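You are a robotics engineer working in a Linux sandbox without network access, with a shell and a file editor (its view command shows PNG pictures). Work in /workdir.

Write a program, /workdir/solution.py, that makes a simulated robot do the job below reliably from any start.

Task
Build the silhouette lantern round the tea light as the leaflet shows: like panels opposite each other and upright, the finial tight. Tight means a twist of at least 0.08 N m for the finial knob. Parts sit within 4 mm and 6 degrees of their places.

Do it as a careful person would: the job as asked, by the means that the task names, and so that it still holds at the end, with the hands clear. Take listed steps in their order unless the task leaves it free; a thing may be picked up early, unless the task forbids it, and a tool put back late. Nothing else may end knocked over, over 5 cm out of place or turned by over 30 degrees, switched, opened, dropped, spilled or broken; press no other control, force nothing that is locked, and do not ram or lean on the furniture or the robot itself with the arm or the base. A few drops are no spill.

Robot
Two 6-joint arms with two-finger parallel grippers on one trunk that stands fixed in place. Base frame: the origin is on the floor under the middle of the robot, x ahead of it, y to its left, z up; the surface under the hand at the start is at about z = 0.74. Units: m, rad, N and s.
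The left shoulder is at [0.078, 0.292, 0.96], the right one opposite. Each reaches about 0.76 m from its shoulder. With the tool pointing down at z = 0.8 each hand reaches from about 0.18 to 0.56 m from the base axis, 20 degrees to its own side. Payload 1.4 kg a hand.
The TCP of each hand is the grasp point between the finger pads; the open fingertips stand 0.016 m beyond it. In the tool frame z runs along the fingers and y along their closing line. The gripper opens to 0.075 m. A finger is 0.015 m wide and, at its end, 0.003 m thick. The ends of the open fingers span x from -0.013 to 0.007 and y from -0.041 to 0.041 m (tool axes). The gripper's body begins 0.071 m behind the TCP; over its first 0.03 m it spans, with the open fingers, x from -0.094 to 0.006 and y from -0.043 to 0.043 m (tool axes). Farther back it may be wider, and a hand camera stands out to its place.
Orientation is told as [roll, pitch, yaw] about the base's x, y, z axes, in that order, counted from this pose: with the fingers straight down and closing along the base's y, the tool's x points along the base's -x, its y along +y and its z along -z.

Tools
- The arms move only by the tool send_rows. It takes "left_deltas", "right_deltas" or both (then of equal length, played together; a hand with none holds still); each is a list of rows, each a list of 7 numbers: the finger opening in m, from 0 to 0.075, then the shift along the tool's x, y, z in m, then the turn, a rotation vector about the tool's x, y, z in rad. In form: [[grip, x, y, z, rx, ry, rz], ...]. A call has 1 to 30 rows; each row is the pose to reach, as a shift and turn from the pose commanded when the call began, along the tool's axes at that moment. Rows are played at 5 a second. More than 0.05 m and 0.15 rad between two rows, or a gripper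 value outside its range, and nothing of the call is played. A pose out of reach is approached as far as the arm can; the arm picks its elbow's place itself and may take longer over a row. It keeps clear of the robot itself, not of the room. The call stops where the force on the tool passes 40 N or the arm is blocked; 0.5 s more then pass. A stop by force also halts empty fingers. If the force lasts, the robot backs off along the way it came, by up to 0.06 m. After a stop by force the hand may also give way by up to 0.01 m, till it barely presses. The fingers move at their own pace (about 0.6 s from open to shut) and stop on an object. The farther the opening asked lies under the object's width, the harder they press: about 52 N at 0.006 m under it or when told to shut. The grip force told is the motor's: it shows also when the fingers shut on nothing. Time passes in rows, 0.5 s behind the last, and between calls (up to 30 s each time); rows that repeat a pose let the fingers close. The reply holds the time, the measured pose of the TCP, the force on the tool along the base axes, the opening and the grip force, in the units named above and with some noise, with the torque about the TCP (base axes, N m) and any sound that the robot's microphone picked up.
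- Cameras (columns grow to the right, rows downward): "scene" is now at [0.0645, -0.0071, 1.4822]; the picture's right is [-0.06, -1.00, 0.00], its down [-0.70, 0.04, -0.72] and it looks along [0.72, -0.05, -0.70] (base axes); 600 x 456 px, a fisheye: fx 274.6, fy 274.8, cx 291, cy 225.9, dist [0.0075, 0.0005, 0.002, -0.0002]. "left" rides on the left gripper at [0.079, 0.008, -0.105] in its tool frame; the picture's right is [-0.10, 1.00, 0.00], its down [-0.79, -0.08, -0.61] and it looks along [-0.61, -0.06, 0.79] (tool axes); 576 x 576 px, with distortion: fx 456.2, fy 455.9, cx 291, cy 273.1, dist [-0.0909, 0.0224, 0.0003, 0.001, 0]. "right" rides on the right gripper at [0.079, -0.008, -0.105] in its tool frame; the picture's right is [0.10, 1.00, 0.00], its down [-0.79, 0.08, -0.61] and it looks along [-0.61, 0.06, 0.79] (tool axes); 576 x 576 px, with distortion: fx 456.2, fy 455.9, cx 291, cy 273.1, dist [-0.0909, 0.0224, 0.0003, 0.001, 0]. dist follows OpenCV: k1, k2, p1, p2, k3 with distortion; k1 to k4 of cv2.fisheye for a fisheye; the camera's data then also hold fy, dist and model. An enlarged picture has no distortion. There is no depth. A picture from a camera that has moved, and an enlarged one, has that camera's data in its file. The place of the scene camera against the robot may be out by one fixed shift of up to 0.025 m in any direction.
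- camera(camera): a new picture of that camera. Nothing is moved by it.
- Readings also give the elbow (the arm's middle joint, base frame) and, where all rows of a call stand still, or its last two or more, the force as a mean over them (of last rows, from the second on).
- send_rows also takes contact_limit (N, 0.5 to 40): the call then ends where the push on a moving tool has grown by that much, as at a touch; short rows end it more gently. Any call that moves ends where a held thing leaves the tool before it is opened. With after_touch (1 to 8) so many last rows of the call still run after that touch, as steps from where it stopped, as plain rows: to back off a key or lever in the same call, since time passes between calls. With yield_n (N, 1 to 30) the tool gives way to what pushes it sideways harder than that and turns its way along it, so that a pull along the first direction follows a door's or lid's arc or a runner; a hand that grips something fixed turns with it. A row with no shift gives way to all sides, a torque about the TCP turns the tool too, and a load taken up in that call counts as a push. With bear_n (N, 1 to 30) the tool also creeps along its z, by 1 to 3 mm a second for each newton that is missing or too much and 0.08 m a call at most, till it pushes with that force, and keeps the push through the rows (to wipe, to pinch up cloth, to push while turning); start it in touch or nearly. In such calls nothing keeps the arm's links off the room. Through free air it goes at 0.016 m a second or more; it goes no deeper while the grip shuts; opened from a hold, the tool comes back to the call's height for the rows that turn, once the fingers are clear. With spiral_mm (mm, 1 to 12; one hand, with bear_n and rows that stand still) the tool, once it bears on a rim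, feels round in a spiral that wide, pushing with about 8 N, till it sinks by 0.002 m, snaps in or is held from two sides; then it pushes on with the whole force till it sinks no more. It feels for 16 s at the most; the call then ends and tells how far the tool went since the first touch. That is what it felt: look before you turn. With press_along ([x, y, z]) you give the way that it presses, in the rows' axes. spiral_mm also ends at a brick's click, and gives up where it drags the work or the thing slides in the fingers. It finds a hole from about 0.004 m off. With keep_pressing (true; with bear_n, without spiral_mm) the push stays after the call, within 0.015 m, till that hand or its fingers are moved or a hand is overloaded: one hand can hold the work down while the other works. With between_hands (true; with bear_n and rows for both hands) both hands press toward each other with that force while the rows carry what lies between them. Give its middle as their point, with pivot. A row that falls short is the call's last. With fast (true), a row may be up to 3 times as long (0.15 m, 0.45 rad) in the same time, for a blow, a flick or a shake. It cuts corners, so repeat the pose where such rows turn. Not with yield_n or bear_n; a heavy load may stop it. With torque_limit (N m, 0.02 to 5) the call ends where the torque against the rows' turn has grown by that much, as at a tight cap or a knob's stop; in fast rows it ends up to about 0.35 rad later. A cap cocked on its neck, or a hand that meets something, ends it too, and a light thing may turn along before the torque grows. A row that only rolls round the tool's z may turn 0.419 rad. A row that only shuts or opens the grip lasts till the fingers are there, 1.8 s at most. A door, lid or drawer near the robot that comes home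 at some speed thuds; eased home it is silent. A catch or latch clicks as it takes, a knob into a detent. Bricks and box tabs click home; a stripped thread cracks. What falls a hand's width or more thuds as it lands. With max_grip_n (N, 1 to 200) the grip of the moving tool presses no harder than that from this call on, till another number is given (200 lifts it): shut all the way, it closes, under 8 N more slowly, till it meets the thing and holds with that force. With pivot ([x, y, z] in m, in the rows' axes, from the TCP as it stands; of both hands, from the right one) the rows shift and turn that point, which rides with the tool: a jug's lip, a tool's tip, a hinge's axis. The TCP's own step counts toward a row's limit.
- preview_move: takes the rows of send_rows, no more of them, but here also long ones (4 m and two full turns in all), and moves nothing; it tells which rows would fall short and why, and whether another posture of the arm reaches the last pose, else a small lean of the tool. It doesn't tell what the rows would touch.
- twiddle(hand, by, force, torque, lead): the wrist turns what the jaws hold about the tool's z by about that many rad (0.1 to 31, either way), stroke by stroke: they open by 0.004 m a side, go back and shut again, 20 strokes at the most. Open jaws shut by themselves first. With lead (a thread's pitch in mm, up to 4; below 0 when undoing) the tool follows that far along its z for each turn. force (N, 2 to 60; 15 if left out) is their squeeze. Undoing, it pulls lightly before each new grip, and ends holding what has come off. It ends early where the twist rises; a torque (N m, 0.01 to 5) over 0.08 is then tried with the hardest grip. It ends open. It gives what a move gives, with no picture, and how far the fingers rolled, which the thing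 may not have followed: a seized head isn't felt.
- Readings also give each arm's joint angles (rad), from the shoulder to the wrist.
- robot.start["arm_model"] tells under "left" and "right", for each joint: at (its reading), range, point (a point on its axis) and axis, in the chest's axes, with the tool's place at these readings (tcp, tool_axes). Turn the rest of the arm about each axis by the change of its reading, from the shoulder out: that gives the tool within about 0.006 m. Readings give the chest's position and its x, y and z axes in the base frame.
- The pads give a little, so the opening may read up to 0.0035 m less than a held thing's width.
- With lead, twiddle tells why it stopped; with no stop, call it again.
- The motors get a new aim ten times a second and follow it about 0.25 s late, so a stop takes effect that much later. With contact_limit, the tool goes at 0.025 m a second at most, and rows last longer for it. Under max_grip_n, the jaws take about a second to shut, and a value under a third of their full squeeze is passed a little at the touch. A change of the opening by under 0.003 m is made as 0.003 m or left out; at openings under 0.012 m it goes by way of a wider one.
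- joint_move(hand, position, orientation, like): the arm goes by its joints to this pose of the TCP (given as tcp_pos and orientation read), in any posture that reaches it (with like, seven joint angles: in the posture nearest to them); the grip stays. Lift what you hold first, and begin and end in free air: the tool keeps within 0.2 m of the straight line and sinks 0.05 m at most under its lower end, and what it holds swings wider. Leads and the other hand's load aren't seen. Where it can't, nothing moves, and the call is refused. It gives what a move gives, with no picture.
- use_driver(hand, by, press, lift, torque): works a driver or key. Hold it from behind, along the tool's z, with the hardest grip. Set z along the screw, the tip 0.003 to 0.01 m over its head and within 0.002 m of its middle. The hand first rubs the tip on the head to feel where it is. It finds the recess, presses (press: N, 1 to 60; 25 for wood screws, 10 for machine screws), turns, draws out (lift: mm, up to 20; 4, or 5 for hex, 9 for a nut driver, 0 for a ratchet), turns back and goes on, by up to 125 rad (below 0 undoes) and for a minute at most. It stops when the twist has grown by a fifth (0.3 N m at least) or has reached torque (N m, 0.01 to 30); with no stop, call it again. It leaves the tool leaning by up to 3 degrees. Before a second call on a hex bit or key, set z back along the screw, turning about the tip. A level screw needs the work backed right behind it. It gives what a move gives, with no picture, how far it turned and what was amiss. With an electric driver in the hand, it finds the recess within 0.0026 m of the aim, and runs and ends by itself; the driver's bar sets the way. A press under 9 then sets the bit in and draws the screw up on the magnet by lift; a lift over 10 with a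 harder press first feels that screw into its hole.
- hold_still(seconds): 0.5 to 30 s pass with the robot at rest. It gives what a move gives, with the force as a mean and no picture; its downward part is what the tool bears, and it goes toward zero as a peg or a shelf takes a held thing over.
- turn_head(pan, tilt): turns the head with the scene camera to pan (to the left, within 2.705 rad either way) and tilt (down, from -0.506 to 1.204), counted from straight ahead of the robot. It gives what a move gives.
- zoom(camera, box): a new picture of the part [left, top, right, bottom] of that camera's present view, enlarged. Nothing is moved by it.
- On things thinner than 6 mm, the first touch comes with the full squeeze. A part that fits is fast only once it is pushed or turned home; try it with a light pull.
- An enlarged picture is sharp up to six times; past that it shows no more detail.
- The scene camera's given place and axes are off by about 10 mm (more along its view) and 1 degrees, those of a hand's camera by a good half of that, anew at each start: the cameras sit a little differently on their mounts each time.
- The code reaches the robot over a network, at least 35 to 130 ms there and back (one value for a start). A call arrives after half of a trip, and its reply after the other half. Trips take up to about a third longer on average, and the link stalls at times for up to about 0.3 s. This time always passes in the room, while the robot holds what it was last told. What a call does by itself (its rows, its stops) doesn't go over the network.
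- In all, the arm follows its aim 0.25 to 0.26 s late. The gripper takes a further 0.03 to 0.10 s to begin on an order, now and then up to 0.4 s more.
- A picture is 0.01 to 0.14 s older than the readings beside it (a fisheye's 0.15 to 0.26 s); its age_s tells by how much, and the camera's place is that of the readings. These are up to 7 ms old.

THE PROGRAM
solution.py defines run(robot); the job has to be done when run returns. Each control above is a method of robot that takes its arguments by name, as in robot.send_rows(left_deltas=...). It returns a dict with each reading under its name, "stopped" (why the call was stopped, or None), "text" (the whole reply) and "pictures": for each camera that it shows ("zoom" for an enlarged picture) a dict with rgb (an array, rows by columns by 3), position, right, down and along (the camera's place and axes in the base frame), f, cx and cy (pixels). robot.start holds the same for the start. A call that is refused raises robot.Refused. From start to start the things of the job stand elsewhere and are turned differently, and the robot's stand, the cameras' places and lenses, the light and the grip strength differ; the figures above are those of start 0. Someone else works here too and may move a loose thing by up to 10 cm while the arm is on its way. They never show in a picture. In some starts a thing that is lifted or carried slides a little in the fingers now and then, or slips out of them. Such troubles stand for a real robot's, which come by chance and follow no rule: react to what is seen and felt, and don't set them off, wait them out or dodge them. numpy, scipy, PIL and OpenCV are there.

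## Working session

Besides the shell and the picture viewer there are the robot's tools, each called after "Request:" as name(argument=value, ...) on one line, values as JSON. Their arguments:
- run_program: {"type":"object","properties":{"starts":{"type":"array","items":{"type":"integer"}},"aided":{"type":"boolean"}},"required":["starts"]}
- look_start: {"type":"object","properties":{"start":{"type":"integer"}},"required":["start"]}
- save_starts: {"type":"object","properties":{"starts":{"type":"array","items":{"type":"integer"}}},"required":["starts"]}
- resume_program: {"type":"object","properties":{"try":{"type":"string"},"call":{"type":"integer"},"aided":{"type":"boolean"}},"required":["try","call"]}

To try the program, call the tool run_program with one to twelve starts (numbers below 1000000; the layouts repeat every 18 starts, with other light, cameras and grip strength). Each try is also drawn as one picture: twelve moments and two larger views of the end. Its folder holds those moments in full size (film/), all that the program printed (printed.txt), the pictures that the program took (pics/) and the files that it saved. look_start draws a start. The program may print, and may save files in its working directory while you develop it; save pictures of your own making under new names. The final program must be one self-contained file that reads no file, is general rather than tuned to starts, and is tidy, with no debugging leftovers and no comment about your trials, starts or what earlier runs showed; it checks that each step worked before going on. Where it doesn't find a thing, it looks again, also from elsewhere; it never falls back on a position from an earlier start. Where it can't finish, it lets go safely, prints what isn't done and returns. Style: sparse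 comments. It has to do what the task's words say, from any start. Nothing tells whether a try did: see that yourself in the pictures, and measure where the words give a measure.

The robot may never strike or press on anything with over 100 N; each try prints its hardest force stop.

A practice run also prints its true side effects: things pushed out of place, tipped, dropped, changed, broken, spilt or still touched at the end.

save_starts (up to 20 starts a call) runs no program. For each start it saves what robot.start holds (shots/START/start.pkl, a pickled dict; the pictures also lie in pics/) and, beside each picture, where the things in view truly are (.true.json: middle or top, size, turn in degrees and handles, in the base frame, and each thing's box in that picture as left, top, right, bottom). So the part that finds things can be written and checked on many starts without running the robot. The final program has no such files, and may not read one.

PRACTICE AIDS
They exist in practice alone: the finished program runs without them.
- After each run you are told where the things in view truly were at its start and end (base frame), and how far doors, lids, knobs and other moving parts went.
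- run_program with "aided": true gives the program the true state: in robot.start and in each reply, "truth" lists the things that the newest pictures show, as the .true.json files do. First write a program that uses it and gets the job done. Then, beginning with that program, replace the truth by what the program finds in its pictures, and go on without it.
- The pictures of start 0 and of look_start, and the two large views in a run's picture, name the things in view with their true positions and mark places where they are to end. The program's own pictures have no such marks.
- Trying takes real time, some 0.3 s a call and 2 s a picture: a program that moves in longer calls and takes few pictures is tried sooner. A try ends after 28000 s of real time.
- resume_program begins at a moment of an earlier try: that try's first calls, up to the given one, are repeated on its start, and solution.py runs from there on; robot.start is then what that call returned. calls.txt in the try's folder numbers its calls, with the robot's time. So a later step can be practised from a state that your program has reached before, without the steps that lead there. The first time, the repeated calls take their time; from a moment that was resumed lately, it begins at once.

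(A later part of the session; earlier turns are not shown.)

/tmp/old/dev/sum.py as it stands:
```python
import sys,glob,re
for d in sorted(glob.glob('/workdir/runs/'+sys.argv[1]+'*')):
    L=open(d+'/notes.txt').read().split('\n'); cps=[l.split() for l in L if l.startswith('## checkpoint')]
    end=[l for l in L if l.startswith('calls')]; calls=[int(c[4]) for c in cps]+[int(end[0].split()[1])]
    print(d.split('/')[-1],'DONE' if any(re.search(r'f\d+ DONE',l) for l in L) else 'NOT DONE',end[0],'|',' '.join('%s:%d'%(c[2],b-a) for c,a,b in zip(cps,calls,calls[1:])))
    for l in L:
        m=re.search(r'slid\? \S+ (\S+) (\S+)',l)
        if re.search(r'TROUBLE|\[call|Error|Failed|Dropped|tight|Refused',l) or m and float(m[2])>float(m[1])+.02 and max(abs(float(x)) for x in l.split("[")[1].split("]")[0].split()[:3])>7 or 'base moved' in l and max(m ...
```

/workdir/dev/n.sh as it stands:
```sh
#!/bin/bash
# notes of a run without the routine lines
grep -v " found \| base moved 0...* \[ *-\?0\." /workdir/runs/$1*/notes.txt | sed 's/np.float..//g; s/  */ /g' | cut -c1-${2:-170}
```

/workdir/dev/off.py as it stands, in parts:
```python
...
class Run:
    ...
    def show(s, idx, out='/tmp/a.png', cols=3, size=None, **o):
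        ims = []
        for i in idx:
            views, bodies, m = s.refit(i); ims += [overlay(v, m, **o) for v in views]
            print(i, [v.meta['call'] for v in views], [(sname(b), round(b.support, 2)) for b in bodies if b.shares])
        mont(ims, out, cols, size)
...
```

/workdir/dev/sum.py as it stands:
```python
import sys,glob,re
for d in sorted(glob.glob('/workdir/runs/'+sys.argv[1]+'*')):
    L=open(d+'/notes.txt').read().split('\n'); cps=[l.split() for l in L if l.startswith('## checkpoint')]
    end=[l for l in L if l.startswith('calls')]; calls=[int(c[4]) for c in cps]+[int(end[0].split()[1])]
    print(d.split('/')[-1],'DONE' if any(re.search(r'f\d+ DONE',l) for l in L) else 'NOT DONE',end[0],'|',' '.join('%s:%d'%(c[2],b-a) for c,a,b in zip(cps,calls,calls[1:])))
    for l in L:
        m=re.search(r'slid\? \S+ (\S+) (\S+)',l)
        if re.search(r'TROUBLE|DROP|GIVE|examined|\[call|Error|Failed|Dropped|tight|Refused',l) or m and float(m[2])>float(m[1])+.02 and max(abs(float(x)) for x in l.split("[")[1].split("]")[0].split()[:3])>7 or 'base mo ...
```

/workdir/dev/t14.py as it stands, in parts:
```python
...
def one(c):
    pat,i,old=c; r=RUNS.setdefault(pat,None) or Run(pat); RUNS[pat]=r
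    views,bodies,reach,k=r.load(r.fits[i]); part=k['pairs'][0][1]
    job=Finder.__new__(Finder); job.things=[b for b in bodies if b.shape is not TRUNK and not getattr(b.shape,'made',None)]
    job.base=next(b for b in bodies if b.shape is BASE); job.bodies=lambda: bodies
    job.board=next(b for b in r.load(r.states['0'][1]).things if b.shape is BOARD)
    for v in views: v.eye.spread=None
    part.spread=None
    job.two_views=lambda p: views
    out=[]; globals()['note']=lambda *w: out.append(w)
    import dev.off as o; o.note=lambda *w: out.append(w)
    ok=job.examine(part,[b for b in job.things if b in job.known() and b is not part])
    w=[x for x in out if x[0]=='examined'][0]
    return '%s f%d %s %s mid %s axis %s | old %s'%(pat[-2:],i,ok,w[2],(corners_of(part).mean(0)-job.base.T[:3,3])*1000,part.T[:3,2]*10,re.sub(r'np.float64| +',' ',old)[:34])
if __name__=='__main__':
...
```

```bash
cd /workdir && python3 dev/sum.py 039 | sed 's/np.float64//g' | cut -c1-150 | grep -v DROPS
```

```text
039_start124 NOT DONE calls 708 cpu 813 fits 196 | 0:29 1:28 1+:35 1++:34 1+++:34 1++++:35 1+++++:31 1++++++:61 2:14 2+:34 2++:34 2+++:34 2++++:89 3:3
     101 f39 DROPPED post 2 6
     103 f39 TROUBLE the post has slipped out of the fingers
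     141 f43 examined post [(0.76), (0.74)] [-48.5 -56.1 -26.9] 0.0039
     141 f43 TROUBLE the post lay where it couldn't be taken
     175 f47 examined post [(0.75), (0.9)] [-47.6  56.1 -20.6] 0.0009
     175 f47 TROUBLE the post lay where it couldn't be taken
     209 f51 examined post [(0.4), (0.76)] [-54.3 -50.2 -14.3] -0.0349
     209 f51 TROUBLE the post lay where it couldn't be taken
     244 f55 examined post [(0.76), (0.81)] [-49.4  56.9 -18.3] 0.0343
     244 f55 TROUBLE the post lay where it couldn't be taken
     276 f59 examined post [(0.81), (0.75)] [-50.8 -49.8 -21. ] 0.0085
     276 f59 TROUBLE the post lay where it couldn't be taken
     307 f63 examined post [(0.7), (0.74)] [-51.6  56.9 -12.6] -0.0013
     313 f67 examined post [(0.77), (0.82)] [-49.   56.1 -18.2] 0.0027
     350 f84 TROUBLE the post lay where it couldn't be taken
     384 f88 examined post [(0.89), (0.78)] [-47.2  52.8 -23.3] -0.0073
     384 f88 TROUBLE the post lay where it couldn't be taken
     418 f92 examined post [(0.88), (0.75)] [-46.5  52.8 -25.1] -0.0012
     418 f92 TROUBLE the post lay where it couldn't be taken
     452 f96 examined post [(0.63), (0.87)] [-51.3 -51.7 -17.5] 0.008
     452 f96 TROUBLE the post lay where it couldn't be taken
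     484 f100 examined post [(0.4), (0.52)] [-48.2  53.8 -29.4] 0.52
     490 f104 examined post [(0.42), (0.55)] [ 43.4  49.4 -17.9] 0.0045
     496 f110 examined post [(0.33), (0.81)] [177.2 265.8 -33.6] 0.32
     566 f135 DROPPED post 1 6
     568 f135 TROUBLE the post has slipped out of the fingers
     594 f140 examined post [(0.17), (0.62)] [181.8 178.2 -24.1] 0.13
     601 f146 examined post [(0.64), (0.85)] [ 81.8 155.  -20.9] -0.15
039_start76 NOT DONE calls 387 cpu 258 fits 204 | 0:23 1:71 1+:50 2:17 2+:46 3:33 4:30 4+:55
      93 f40 DROPPED post 6 8
     139 f77 TROUBLE no room for the left arm
     156 f77 base moved [ 12.9  -6.5  -0.   -0.    0.  -24.7]
     164 f82 examined post [(0.96), (0.56)] [ 56.2 133.4 -25.7] 1.0
     170 f88 examined post [(0.81), (0.81)] [ 62.7 180.7 -22.2] 1.0
     177 f94 examined post [(0.78), (0.78)] [ 64.2 224.8 -17.5] 1.0
     209 f130 TROUBLE the post isn't where it was
     230 f135 examined post [(0.9), (0.84)] [ 58.1 177.4 -26. ] 1.0
     236 f140 examined post [(0.97), (0.71)] [ 61.1 223.6 -26.1] 1.0
     312 f175 DROPPED post 5 6
     314 f175 TROUBLE the post has slipped out of the fingers
     341 f180 examined post [(0.91), (0.85)] [ 60.6 132.2 -26. ] 1.0
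039_start83 NOT DONE calls 444 cpu 330 fits 181 | 0:55 1:39 2:30 2+:42 3:34 4:32 4+:46 4++:47 4+++:56
     167 f84 DROPPED post 4 6
     169 f84 TROUBLE the post has slipped out of the fingers
     193 f90 examined post [(0.97), (0.67)] [ 55.2 223.6 -26.5] 1.0
     275 f128 DROPPED post 4 6
     277 f128 TROUBLE the post has slipped out of the fingers
     314 f134 examined post [(0.19), (0.69)] [ 78.4 139.6 -32.8] 0.9
     321 f139 examined post [(0.5), (0.4)] [ 79.1 134.6 -30.3] 0.86
     327 f143 examined post [(0.84), (0.75)] [-51.2 -54.8 -19.5] 0.0247
     327 f143 TROUBLE the post lay where it couldn't be taken
     361 f149 examined post [(0.02), (0.37)] [ 76.  230.9 -17. ] -0.09
     368 f155 examined post [(0.06), (0.43)] [ 63.6 138.9 -20.9] 0.94
     374 f159 examined post [(0.77), (0.91)] [-49.5  55.5 -22.5] 0.0569
     374 f159 TROUBLE the post lay where it couldn't be taken
     408 f164 examined post [(0.01), (0.76)] [ 56.4 130.9  -7.3] 0.89
039_start86 NOT DONE calls 430 cpu 363 fits 158 | 0:17 0+:34 1:29 1+:40 2:32 3:59 3+:12 3++:11 3+++:11 3++++:11 3+++++:78 4:34
      65 f26 TROUBLE the tea light isn't where it was
      89 f31 examined tea light [(0.79), (0.73)] [-117.7  152.2  -26.2] 1.0
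     122 f47 DROPPED post 3 6
     124 f47 TROUBLE the post has slipped out of the fingers
     148 f52 examined post [(0.85), (0.82)] [ 54.9 268.1 -26.5] 1.0
     224 f86 DROPPED post 3 8
     257 f106 TROUBLE the post isn't seen in the hand
     273 f106 TROUBLE a pose is out of reach
     285 f106 TROUBLE a pose is out of reach
     296 f106 TROUBLE a pose is out of reach
     307 f106 TROUBLE a pose is out of reach
     332 f111 examined post [(0.26), (0.69)] [-118.8   58.7  -20.8] -0.0083
     338 f115 examined post [(0.87), (0.89)] [-120.7   59.7  -15.7] -0.0089
039_start87 NOT DONE calls 543 cpu 526 fits 182 | 0:24 1:34 2:34 3:29 3+:35 3++:35 3+++:34 3++++:40 3+++++:34 3++++++:90 4:16 4+:75
      95 f41 DROPPED post 1 8
     101 f46 slid? strayed 0.58 0.62 [  0.5  -3.9 -22.1] [-0.8  0.1  2.8 -0.9 -7.1  0. ]
     164 f81 DROPPED post 4 6
     166 f81 TROUBLE the post has slipped out of the fingers
     205 f85 examined post [(0.77), (0.95)] [-49.1  55.2 -23.9] -0.0084
     205 f85 TROUBLE the post lay where it couldn't be taken
     240 f89 examined post [(0.74), (0.81)] [-48.4 -54.9 -20. ] 0.0028
     240 f89 TROUBLE the post lay where it couldn't be taken
     274 f93 examined post [(0.49), (0.81)] [-51.3 -51.9 -16.5] -0.0296
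     274 f93 TROUBLE the post lay where it couldn't be taken
     308 f97 examined post [(0.49), (0.66)] [-51.   53.2 -16.5] 0.0003
     314 f101 examined post [(0.82), (0.51)] [-50.4  53.  -16.9] -0.0005
     314 f101 TROUBLE the post lay where it couldn't be taken
     348 f105 examined post [(0.58), (0.84)] [-47.5 -52.7 -26.6] -0.0076
     348 f105 TROUBLE the post lay where it couldn't be taken
     382 f109 examined post [(0.77), (0.89)] [-49.8  55.  -23.5] 0.0251
     452 f155 TROUBLE the post lay where it couldn't be taken
     489 f161 examined post [(0.59), (0.89)] [ 83.8 177.8 -12.8] -0.14
039_start91 NOT DONE calls 302 cpu 181 fits 126 | 0:29 1:29 1+:45 2:33 3:29 3+:39 4:35
     101 f43 DROPPED post 2 6
     103 f43 TROUBLE the post has slipped out of the fingers
     127 f48 examined post [(0.98), (0.67)] [ 56.  267.8 -26.3] 1.0
     208 f86 DROPPED post 7 9
     210 f86 TROUBLE the post has slipped out of the fingers
     234 f92 examined post [(0.96), (0.9)] [ 53.4 179.9 -26.2] 1.0
```

```bash
cd /workdir && export OMP_NUM_THREADS=1 PYTHONPATH=/workdir && dev/n.sh 039_start86 150 | sed -n '/checkpoint 3 /,/checkpoint 4 /p' | head -60; dev/n.sh 039_start76 170 | sed -n '/checkpoint 1 /,/checkpoint 1+ /p'; python3 - <<'E'
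from dev.off import *
r=Run('039_start124')
r.show([42,46,109],cols=3)
E
```

```text
## checkpoint 3 call 214 t 472.4
 218 f86 spot post 0.84 [-0.2 1.2 0.2 1.1 -1.3 0.1]
 223 f86 take left 0.0 [-0.1 -1.2 1.2 0.6 -0.7 -1. ] 0.0114
 224 f86 DROPPED post 3 8
 230 f90 slid? slid 0.66 0.68 [ 0.01 -0.05 -0.02] [ 0. 0.2 -3.3 5.5 -0.9 0. ]
 237 f94 slid? slid 0.6 0.6 [-0.02 -0.03 -0.03] [-0. 0.1 3.5 -7. 2.5 0. ]
 237 f94 line up [-1. -4.8 26.5] [-39.8 -4. -4.5] 0.44
 244 f97 line up [-1.2 -5.2 27.3] [-40.4 -9.4 -2.5] 0.47
 251 f100 line up [-1.1 -5.4 27. ] [-41. -8.9 -3.8] 0.5
 257 f104 slid? slid 0.38 0.45 [ 0. -0.01 -0.03] [ 16.4 0.4 2.5 -1.4 -107.1 -0.1]
 257 f105 slid? strayed 0.38 0.26 [ 20.8 -8.4 -14.4] [-1.8 0.2 1.2 -0.4 14.3 -0. ]
 257 f106 slid? slid 0.38 0.47 [-0.03 -0.01 -0.03] [ 27.7 0.5 -20.5 2.3 -443. 0.5]
 257 f106 TROUBLE the post isn't seen in the hand
 273 f106 base moved [ 0.2 -0.4 -0. -0. 0. 3.2]
## checkpoint 3+ call 273 t 569.4
 273 f106 TROUBLE a pose is out of reach
 285 f106 base moved [ 0.2 -0.4 -0. -0. 0. 3.5]
## checkpoint 3++ call 285 t 599.6
 285 f106 TROUBLE a pose is out of reach
 296 f106 base moved [ 0.2 -0.4 -0. -0. 0. 3. ]
## checkpoint 3+++ call 296 t 628.1
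 296 f106 TROUBLE a pose is out of reach
 307 f106 base moved [ 0.2 -0.4 -0. -0. 0. 3.1]
## checkpoint 3++++ call 307 t 658.0
 307 f106 TROUBLE a pose is out of reach
 318 f106 base moved [ 0.2 -0.4 -0. -0. 0. 3.8]
## checkpoint 3+++++ call 318 t 686.7
 318 f106 set down 5.87 [224.9 -60.4 754.6] [0.06 0.97 0.23]
 332 f111 examined post [(0.26), (0.69)] [-118.8 58.7 -20.8] -0.0083
 338 f115 examined post [(0.87), (0.89)] [-120.7 59.7 -15.7] -0.0089
 338 f115 ends [((0.008777923), None), ((0.10894878), None)]
 338 f115 lay 3.75
 344 f116 spot post 0.95 [ 0.5 0.7 1.6 3.5 -0.9 -4.9]
 347 f116 take right 0.0 [-0.7 -0.5 1.7 0.9 -0.7 -1.1] 0.0117
 349 f117 spot post 0.94 [ 0.3 2.3 -0.6 33.5 -1.8 -1.3]
 349 f117 meeting 3.95 [[ 0.23 0.38 -0.9 ]
 [ 0.31 -0.09 0.91]]
 351 f118 spot post 0.92 [ 0.1 -1. 0.5 -3.6 0.9 -0.5]
 354 f119 meet 0.89 [ 1.9 2.4 -0.1 -19.1 1.5 2.6]
 356 f120 meet 0.88 [ 0.1 -0.2 -0.8 -3.4 1.1 -1.2]
 359 f120 take left -0.0 [-1.4 0.1 0.4 0.3 -9.8 -1.8] 0.0114
 366 f121 watch 24 0.27 0.95
 371 f127 line up [ 0.49 0.88 -0.36] [ 5.6 -1.3 2.2] 0.85
 377 f130 fit_post [ 0.2 0.2 -1.1] [-174. 174.4 0.5] 0.89
 382 f133 fit_post [ 0.1 0.2 -1.2] [-174.9 174. -0.9] 0.92
 387 f136 fit_post [-0. 0. -1.3] [-176. 175. -1.5] 0.93
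 391 f139 fit_post [ 0.3 -0. -19.7] [-6.6 -0.6 -3.7] 0.95
 396 f142 confirm post 0.91 [ 0.3 -0.1 0.3 -1.2 -2.1 0. ]
## checkpoint 4 call 396 t 882.5
## checkpoint 1 call 85 t 187.1
 88 f40 spot post 0.78 [ 6.2 -1.5 -5.8 -0.1 -3.6 -0.1]
 92 f40 take left 20.0 [-0.9 -0.5 0. 4. -1.9 0.6] 0.0113
 93 f40 DROPPED post 6 8
 99 f41 watch 27 0.45 0.93
 101 f45 slid? slid 0.66 0.67 [ 0.17 -0.04 0.08] [-0.8 0.2 -4.5 3.9 8. 0. ]
 108 f49 slid? slid 0.46 0.47 [-0.06 0. -0.08] [-11.4 -0.1 2.4 -0.7 123.2 0. ]
 108 f50 slid? strayed 0.46 0.32 [-16.7 1.4 -12.5] [-1. -0.7 -0.3 9.7 4.3 -0. ]
 108 f51 slid? slid 0.46 0.6 [-0.23 -0.25 -0.52] [-35.6 -0.1 -0.7 0.8 500.3 -0.2]
 108 f51 line up [ 6.3 13. 20.8] [409.4 -30.4 76.9] 0.43
 115 f56 slid? slid 0.41 0.47 [-0.2 0.17 -0.07] [-13.3 0.5 2.5 -0.8 135.3 0.1]
 115 f57 slid? strayed 0.41 0.37 [-14.4 2.2 -15.9] [-0.3 -0.2 0.1 -1.9 1.9 -0. ]
 115 f58 slid? slid 0.41 0.64 [ 0.54 0.1 -0.16] [-24.9 -0.3 -2.4 -1.9 338.3 0.3]
 115 f58 line up [ 6. 13.8 12.6] [293.6 -22.8 43.6] 0.56
 122 f63 slid? slid 0.65 0.73 [ 1.1 0.5 -0.1] [-0.6 -0. -9.1 -4.2 -8.7 -0.1]
 122 f64 slid? slid 0.65 0.73 [ 1.3 0.4 -0.3] [-1.1 -0.1 -8.9 -1.9 -2. -0. ]
 122 f64 line up [ 17.1 -13.6 54. ] [-96. -19.7 26.5] 0.65
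 128 f68 fit_post [-16. -22.4 57.7] [ 255.8 -271.1 23.7] 0.65
 133 f73 slid? slid 0.7 0.77 [0.09 0.03 0.11] [ 0. -0.1 -2.8 -2.6 -4.9 -0. ]
 133 f73 fit_post [-15.1 -21.4 56.8] [ 282.9 -272.9 5.2] 0.68
 138 f77 fit_post [-14.7 -23.1 55.8] [ 306.2 -271.9 9.7] 0.69
 139 f77 TROUBLE no room for the left arm
 156 f77 board moved [ 13.1 -5.8 0. 0. 0. -25.3]
 156 f77 base moved [ 12.9 -6.5 -0. -0. 0. -24.7]
## checkpoint 1+ call 156 t 301.9
42 [136, 141] [('POST', np.float64(0.74))]
46 [170, 175] [('POST', np.float64(0.9))]
109 [493, 496] [('POST', np.float64(0.81))]
```

View /tmp/a.png

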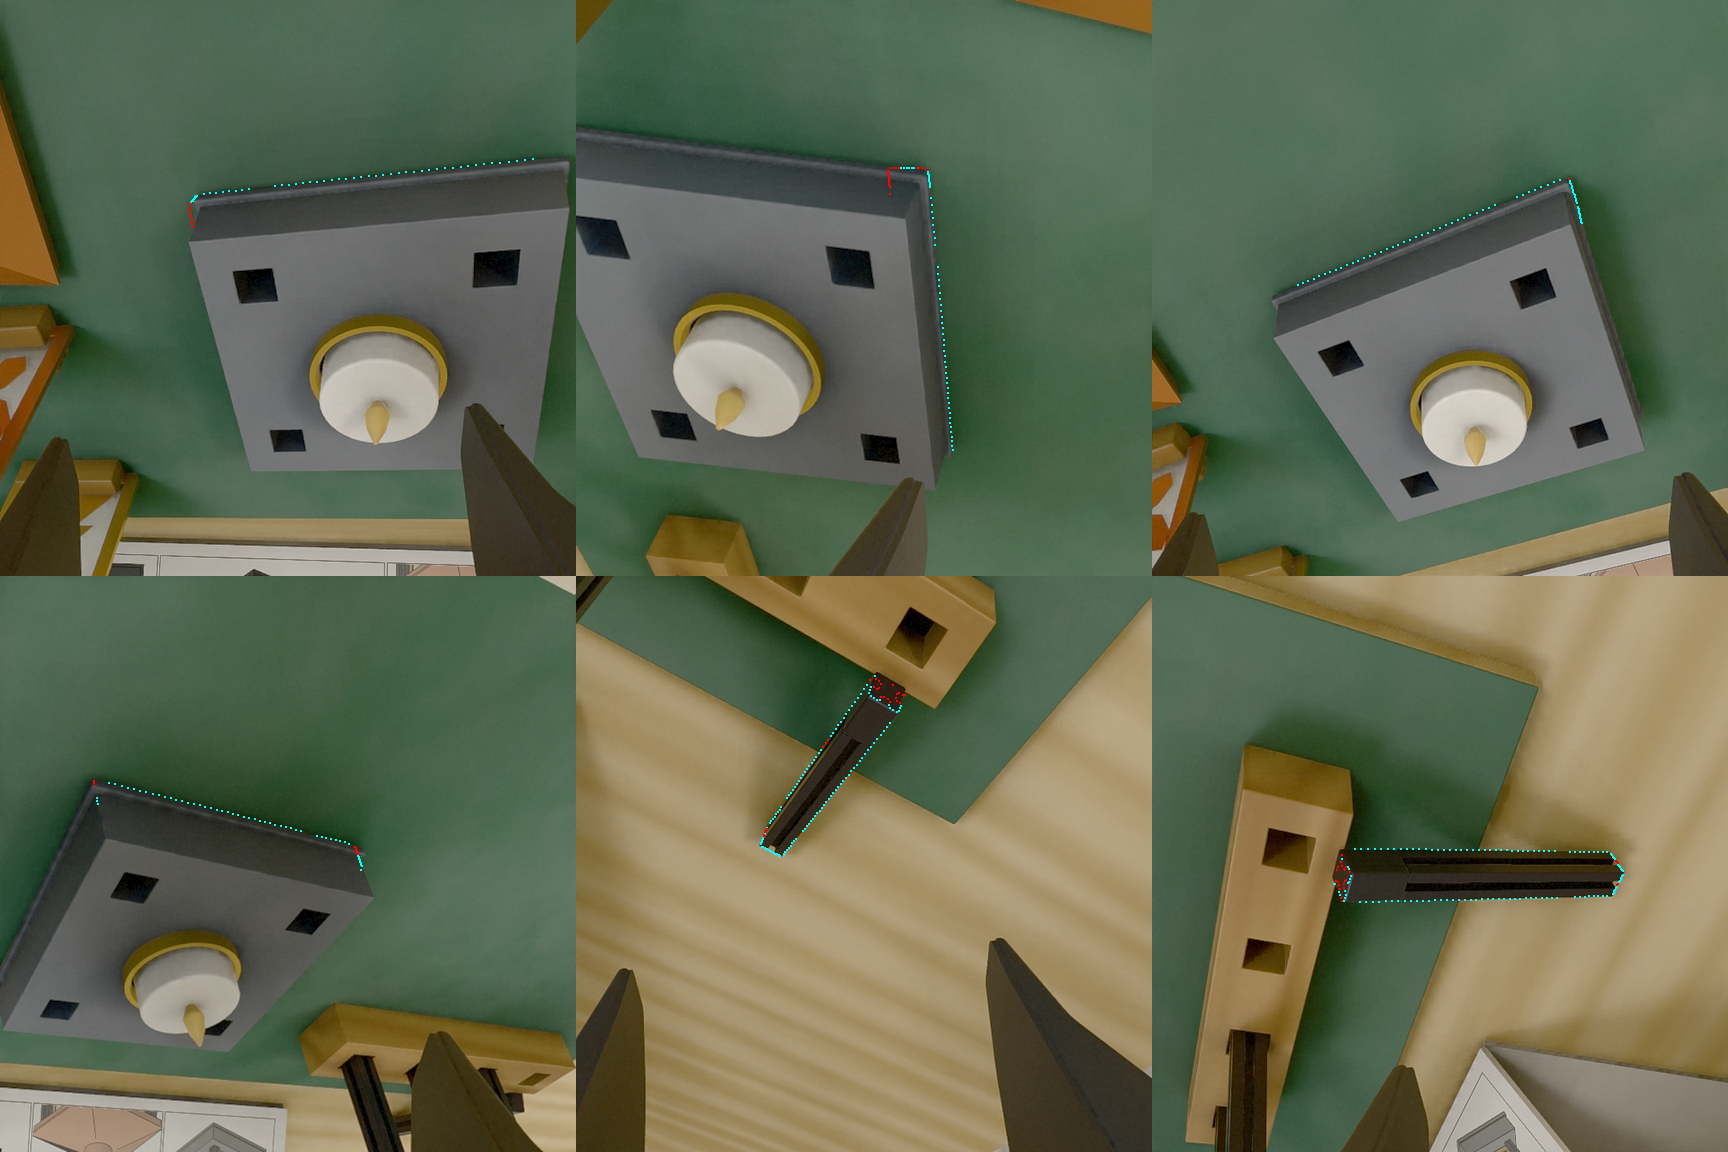

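```bash
cd /workdir && cat src/i_fit.py
```

```text
# ---------------------------------------------------------------- fitting the parts

class Fitter(Handler):
    def bring(self, arm, place, points):
        """Carries the load to a pose over its place and measures it there; after vain tries, from another side."""
        part = arm.load
        self.go(arm, place @ inv(part.T))
        self.watch(arm, apply(place, points), self.watches)
        self.watches.append(arm.twin.q)
        self.see(arm)

    def see(self, arm, free=None):
        self.look(corners_of(arm.load), free, arm.load)
        if arm.load.support < 0.4:
            raise Failed("the %s isn't seen in the hand" % arm.load.name)

    def line_up(self, arm, place, point, tolerance, tries=3):
        """Holds the load at a pose, till a point of it is seen within tolerance of where it belongs."""
        for _ in range(tries):
            arm.reach(place @ inv(arm.load.T), tolerance, apply(arm.load.T, point), 5)
            self.see(arm)
            miss = apply(arm.load.world(), point) - apply(place, point)
            note("line up", miss * 1000, gap(place, arm.load.world())[3:] * 1000, arm.load.support)
            if np.abs(miss * [1, 1, 0.5]).max() < tolerance:
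                break

    def lift(self, arm, place, height):
        arm.rise(height - gap(place, arm.load.world())[2])

    def inspect(self, arm, points, free, good, held=None):
        """Looks, if need be from several sides, till what is seen passes a test."""
        tried, expected = [], {body: body.T for body in free}
        for _ in range(3):
            for body in free:
                body.T = expected[body]
            if tried:
                self.watch(arm, points, 5 * tried)
            tried.append(arm.twin.q)
            self.look(points, free, held)
            if good():
                return True
        return False

    def confirm(self, arm, part, place, spread):
        def sits():
            miss = gap(place, part.T)
            note("confirm", part.name, part.support, miss * 1000)
            return part.support > 0.4 and np.linalg.norm(miss[:3]) < 3.5 * MM and np.linalg.norm(miss[3:]) < 5 * DEG

        part.T = place
        part.fitted = self.inspect(arm, corners_of(part), {part: spread}, sits)
        if part.fitted or part.support > 0.6:
            part.T, part.seat = inv(self.base.T) @ part.T, inv(self.base.T) @ place
            part.parent, part.doubtful = self.base, False
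        if not part.fitted:
            raise Failed("the %s doesn't sit in its place" % part.name)

    def verify(self, arm, free):
        """Makes sure that these parts are still in the lantern; one that isn't has to be found and fitted anew."""
        points = np.vstack([corners_of(part) for part in free])
        if not self.inspect(arm, points, free, lambda: min(part.support for part in free) > 0.42):
            lost = min(free, key=lambda part: part.support)
            lost.fitted, self.things = False, [b for b in self.things if lost not in b.chain()]
            raise Failed("the %s isn't seen in its place" % lost.name)

    def stir(self, arm, place, radius, force):
        """Feels round with the load while it bears down, so that it can drop into a place that is just beside it."""
        ring = [nudged(place, [radius * np.cos(a), radius * np.sin(a), 0]) for a in np.arange(13) * np.pi / 6]
        arm.press([P @ inv(arm.load.T) for P in ring + [place]], arm.load.T[:3, 3], -force * EZ)

    def fit_light(self, light):
        arm, seat = self.take(light, light_uses(self.base.T))
        self.bring(arm, nudged(seat, 0.03 * EZ), lathe([(19, 0), (19, 18)], 6))

        def seated():
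            self.see(arm)
            miss = gap(seat, light.world())
            note("light down", miss * 1000)
            return miss[2] < 4.2 * MM and np.linalg.norm(miss[:2]) < 2.5 * MM

        for radius in (2, 3, 4, 3):
            self.line_up(arm, nudged(seat, 0.011 * EZ), ANY, 1.2 * MM)
            arm.push(nudged(seat, -MM * EZ), 5, ANY, -EZ, ANY)
            if not seated():
                self.stir(arm, nudged(seat, 2 * MM * EZ), radius * MM, 0.5)
                if not seated():
                    self.lift(arm, seat, 0.012)
                    continue
            self.release(arm)
            return self.confirm(arm, light, seat, [2, 2, 2, 40, 40, 0.1])
        raise Failed("the tea light doesn't go into the ring")

    def fit_post(self, post, corner):
        """Sets a corner of the tilted post into the socket's corner, and rights it from there."""
        arm, (socket, way) = self.take(post, post_uses(self.base.T, corner))
        low, ahead = 5.7 * MM * way, socket[:3, :3] @ unit(way)

        def offset():
            """How far the low corner stands beyond its place, towards the two walls and up (mm)."""
            self.see(arm)
            P = inv(socket) @ post.world()
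            note(caller(), (apply(P, low) - low) * (way + EZ) * 1000, turn_of(P) * 1000, post.support)
            return (apply(P, low) - low) * (way + EZ) / MM

        def push(aim, tilt, rows, force, start):
            arm.push(nudged(post_pose(socket, way, 0, 0, tilt), socket[:3, :3] @ (aim * (way + EZ)) * MM), rows, low, force, start)

        sink, weight = 3, 2
        for _ in range(6):
            self.bring(arm, post_pose(socket, way, 3.5, 40), box((-6, 6), (-6, 6), (-40, -20, 0, 30)))
            self.line_up(arm, post_pose(socket, way, 3.5, 5), low, 2 * MM)
            aim, force = np.array([0.5, 0.5, -sink]), -1.2 * EZ
            push(aim - [4, 4, 0], POST_TILT, 4, force, ANY)
            for last in (False, False, True):
                for side in (0.6, -0.6, 0):
                    force, start = 2 * unit(ahead + side * np.cross(EZ, ahead)) - 0.5 * EZ, force
                    push(aim, POST_TILT, 3, force, start)
                beyond = offset()
                inside = beyond[2] < -3.3
                short, aim[2] = (beyond[:2] < -0.95) & ~inside, min(aim[2], beyond[2])
                if last or beyond[:2].max() > 2.5 or not short.any() and beyond[2] < -1.5:
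                    break
                aim += [*(2 * short), -1.5 * (not short.any())]
            if beyond[:2].max() < 2.5 and (inside or beyond[:2].min() > -2.5):
                force, start = 1.2 * ahead - weight * EZ, force
                push(aim - 2 * EZ, 0, 10, force, start)
                push(-21 * EZ, 0, 6, -2.5 * EZ, force)
                if offset()[2] < -16:
                    self.release(arm)
                    return self.confirm(arm, post, nudged(socket, -0.02 * EZ), [0.5, 0.5, 2, 30, 30, 0.2])
                weight = min(weight + 1.5, 5)
            else:
                sink = np.clip(sink + (1.5 if beyond[:2].max() > 2.5 else -1), 1, 7)
            self.lift(arm, socket, 0.025)
        raise Failed("the post doesn't go into its socket")

    def fit_panel(self, panel, side):
        """Hooks the tilted panel's low corner into the first post's groove, levels it, swings its other edge
        into the second groove and lets it down."""
        arm, slot = self.take(panel, panel_uses(self.base.T, side))
        posts = [b for b in self.things if b.shape is POST]
        posts = [min(posts, key=lambda p: np.linalg.norm(p.world()[:3, 3] - apply(slot, s * SOCKET * EX))) for s in (-1, 1)]
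        first, back = -32.5 * MM * EX, -0.8 * slot[:3, 0]
        loose = {post: [0.3, 0.3, 0.1, 30, 30, 0.2] for post in posts}

        def offsets():
            """How far each edge stands from the middle of its post's top, along the panel and across it (mm),
            and whether that is in its groove."""
            self.see(arm, loose)
            tops = np.array([apply(inv(panel.world()) @ post.world(), 108 * MM * EZ) for post in posts]) / MM
            note(caller(), apply(inv(slot) @ panel.world(), first) * 1000, "tops", *tops[:, :2], np.array([b.support for b in [panel] + posts]))
            along, across = np.abs(tops[:, 0]) - 32.5, tops[:, 1]
            return along, across, (along > 1) & (along < 5) & (np.abs(across) < np.where(along < 4.4, 3, 1.6))

        def hook():
            self.line_up(arm, panel_pose(slot, -26, 0, 93, 12), first, 1.5 * MM)
            arm.carry(panel_pose(slot, -26, 0, 81, 12))
            arm.push(panel_pose(slot, -33, 0, 81, 12), 4, first, back, ANY)
            for _ in range(4):
                along, across, inside = offsets()
                if inside[0] and along[0] < 4.5:
                    return True
                if along[0] < 4.5 or abs(across[0]) > 5:
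                    return False
                arm.push(panel_pose(slot, -33.5, 6 * np.sign(across[0]), 81, 12), 7, first, back)
                arm.push(panel_pose(slot, -35, 0, 81, 12), 5, first, back)

        def centred(z):
            """With one edge in its groove, wipes the other over its post's face till the post drops onto it."""
            for _ in range(5):
                along, across, inside = offsets()
                if inside.all():
                    return True
                free = inside.argmin()
                if not inside.any() or along[free] < 4.5 or abs(across[free]) > 6:
                    return False
                side = 1 if free else -1
                x = np.clip(-0.5 * side - 0.5 * (apply(inv(slot), panel.world()[:3, 3])[0] / MM + 0.5 * side), -1.5, 1.5)
                level = panel_pose(slot, x - 32.5, 0, z)
                for swing in (4.5 * DEG * side * np.sign(across[free]), 0):
                    arm.slide(swung(level, apply(level, side * first), swing * EZ) @ inv(panel.T), 1.5 * MM)

        def lower():
            arm.push(panel_pose(slot, -36, 0, 78), 10, first, back)
            for x, z in ((-33, 76), (-32.5, 45)):
                arm.carry(panel_pose(slot, x, 0, z))
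                if not centred(z):
                    return False
            arm.carry(panel_pose(slot, -32.5, 0, 0))
            self.see(arm, loose)
            return gap(slot, panel.world())[2] < 6 * MM

        for _ in range(6):
            self.bring(arm, panel_pose(slot, -26.5, 0, 102, 12), box((-32, 0, 32), (0,), (-20, 0, 30)))
            if hook() and lower():
                self.release(arm)
                return self.confirm(arm, panel, slot, [0.03, 1, 2, 30, 10, 10])
            self.lift(arm, slot, 0.102)
            self.verify(arm, loose)
        raise Failed("the panel doesn't go into its grooves")

    def fit_roof(self, roof):
        arm, seat = self.take(roof, roof_uses(self.base.T))
        self.bring(arm, nudged(seat, 0.025 * EZ), box((-46, 46), (-46, 46), (0, 8)))
        for radius in (2, 4, 5, 5):
            self.line_up(arm, nudged(seat, 0.012 * EZ), ANY, 1.2 * MM)
            arm.push(nudged(seat, -MM * EZ), 5, ANY, -1.5 * EZ, ANY)
            self.stir(arm, nudged(seat, -MM * EZ), radius * MM, 2)
            self.see(arm)
            miss = gap(seat, roof.world())
            note("roof round", miss * 1000)
            if miss[2] + 0.05 * np.abs(miss[3:5]).sum() < 3 * MM:
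                self.release(arm)
                return self.confirm(arm, roof, seat, [2, 2, 2, 30, 30, 30])
        raise Failed("the roof doesn't go over the posts")

    def start_finial(self, finial, roof):
        """Sets the finial on the stud and gives it a first turn."""
        arm, top = self.take(finial, finial_uses(roof.world() @ pose(STUD_TOP * EZ)))
        loose = {roof: [2, 2, 0.5, 5, 5, 30]}

        def at(height, angle):
            return pose(apply(roof.world(), (STUD_TOP + height * MM) * EZ), top[:3, :3] @ turn(angle * EZ))

        def clear():
            return min(finial.support, roof.support) > 0.55

        def seated():
            miss = apply(inv(roof.world()), finial.world()[:3, 3]) - STUD_TOP * EZ
            note(caller(), miss * 1000, twist_of(roof.T) * 1000, finial.support, roof.support)
            return np.linalg.norm(miss[:2]) < 1.1 * MM and miss[2] < -0.4 * MM

        def stroke(start, end, force):
            arm.press([at(-1.5, a) @ inv(finial.T) for a in np.linspace(start, end, 13)[1:]], finial.T[:3, 3], -force * EZ)

        def caught():
            """Once turned, the finial may hold the roof: it is only lifted again where it is plainly off the stud."""
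            with suppress(Failed):
                stroke(0.7, -0.7, 2)
                if self.inspect(arm, corners_of(finial), loose, clear, finial) and not seated():
                    stroke(-0.7, 0.9, 0)
                    return False
            return True

        for _ in range(8):
            self.bring(arm, at(15, 0.7), lathe([(11, -20), (11, 0), (13, 15)], 6))
            if not self.inspect(arm, corners_of(finial), loose, clear, finial):
                self.verify(arm, loose)
                raise Failed("the finial isn't seen over the roof")
            self.line_up(arm, at(3.5, 0.7), ANY, 0.7 * MM)
            arm.push(at(-3, 0.7), 4, ANY, -EZ, ANY)
            if self.inspect(arm, corners_of(finial), loose, clear, finial) and seated() and caught():
                if arm.load:
                    self.release(arm)
                finial.seat, finial.parent, finial.doubtful = pose(STUD_TOP * EZ), roof, False
                finial.T = nudged(finial.seat, -1.2 * MM * EZ)
                return
            self.lift(arm, at(0, 0), 0.015)
        raise Failed("the finial doesn't go on the stud")

    def stroke_range(self, room, hold, middle):
        """The angles between which the hand can turn round the finial with ease."""
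        def easy(angle):
            q = room.arm.joints(hold(angle), margin=0.1)
            return q is not None and q[2] > 0.65 and room.clearance(q, KINDS["finial"].wide) > 0.02

        ends = [middle, middle]
        for k, step in enumerate((0.1, -0.1)):
            while abs(ends[k] - middle) < 1.45 and easy(middle) and easy(ends[k] + step):
                ends[k] += step
        return ends

    def plan_strokes(self, finial, roof):
        """The arm, the grip and the middle angle that allow long strokes with little lean."""
        options = []
        for arm in self.arms:
            room = Room(arm, [b for b in self.things if b not in (finial, roof)])
            bearing = np.arctan2(*(finial.world()[:3, 3] - arm.points[0])[1::-1])
            for cost, grip in finial.kind.holds:
                def hold(angle, height=0):
                    return pose(finial.world()[:3, 3] + height * EZ, turn(angle * EZ)) @ grip

                for middle in bearing + np.array([0, -0.4, 0.4]):
                    ends = self.stroke_range(room, hold, middle)
                    trouble = room.trouble(hold(middle, 0.04), finial.kind.wide) + 0.1 * abs(middle - bearing)
                    options.append((cost + trouble + 2 * (ends[1] - ends[0]), arm, grip, middle, ends))
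        return min(options, key=lambda option: option[0])[1:]

    def fit_finial(self, finial):
        """Screws the finial down in strokes, till the fingers slip on it at a twist well above the one asked."""
        roof, = self.parts("roof")
        if finial.parent is not roof:
            self.start_finial(finial, roof)
        arm, grip, angle, ends = self.plan_strokes(finial, roof)
        free = {roof: [2, 2, 0.5, 5, 5, 30], finial: [0.3, 0.3, 0.6, 1, 1, 0.1]}

        def axis(a, centre=None):
            x, y, z = finial.world()[:3, 3]
            return pose([x, y, z] if centre is None else [*centre[:2, 3], z], turn(a * EZ))

        self.set_errand(arm, [axis(a) @ grip for a in np.linspace(*ends, 5)])
        arm.set_grip(finial.kind.wide)
        self.go(arm, nudged(axis(angle) @ grip, 0.035 * EZ))
        self.watch(arm, np.r_[corners_of(finial), corners_of(roof)])
        self.verify(arm, free)
        arm.reach(nudged(axis(angle) @ grip, 0.035 * EZ), 2.5 * MM)
        arm.slide(axis(angle) @ grip)
        room = Room(arm, [b for b in self.things if b not in (finial, roof)], arm.twin)
        ends = self.stroke_range(room, lambda a: axis(a) @ grip, angle)
        note("ends", arm.name, np.round(np.arcsin(grip[0, 2]) / DEG), angle, *ends)
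        force = 26
        for _ in range(int(60 / max(ends[0] - ends[1], 0.8))):
            arm.follow(arm.path([axis(a) @ grip for a in np.linspace(angle, ends[0], 18)[1:]]))
            self.verify(arm, free)
            note("regrip", gap(arm.hand.T, axis(ends[0]) @ grip)[:3] * 1000, (finial.T[:3, 3] - STUD_TOP * EZ) * 1000, twist_of(roof.T) * 1000, finial.support, roof.support)
            arm.reach(axis(ends[0]) @ grip, 1.8 * MM)
            arm.set_grip(0, max_grip_n=force)
            held, depth, twists = inv(arm.hand.T) @ axis(ends[0]), (STUD_TOP - finial.T[2, 3]) / MM, [0, 0]
            for piece in np.array_split(np.linspace(*ends, 25)[1:], 6 if depth > 5.5 else 1):
                arm.press([axis(a, self.base.T) @ inv(held) for a in piece], held[:3, 3], -EZ)
                angle = piece[-1]
                twists.append(arm.reply[arm.name + "_moment"][2])
                if depth > 5.5 and min(twists[-2:]) > np.median(arm.idle_twists or 0.12) + 0.11:
                    note("tight", np.array(twists), np.median(arm.idle_twists or 0.12))
                    return self.leave_finial(arm, finial, roof, free)
            note("stroke", arm.width, np.array(twists))
            if depth < 5.5:
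                arm.idle_twists.append(twists[-1])
            force = min(force + 5 * (depth > 6.8), 40)
            arm.relax()
            arm.set_grip(finial.kind.wide)
        raise Failed("the finial doesn't get tight")

    def leave_finial(self, arm, finial, roof, free):
        """The posts have play in their sockets: stands the lantern straight before letting go."""
        def askew(shift, angle):
            miss = gap(roof.world(), self.base.T @ roof.seat) * [1, 1, 0, 0, 0, 1]
            note("straighten", miss * 1000)
            return miss * (np.linalg.norm(miss[:2]) > shift * MM or abs(miss[5]) > angle * DEG)

        arm.relax()
        for _ in range(3):
            self.look(corners_of(roof), free)
            miss = askew(1.5, 1.5)
            if not miss.any():
                break
            arm.slide(nudged(swung(arm.hand.T, roof.world()[:3, 3], miss[3:]), miss[:3]))
        arm.relax()
        arm.set_grip(finial.kind.wide)
        arm.rise(0.035)
        self.verify(arm, free)
        if askew(3.3, 5).any():
            raise Failed("the lantern doesn't stand straight")
        finial.fitted = True
```

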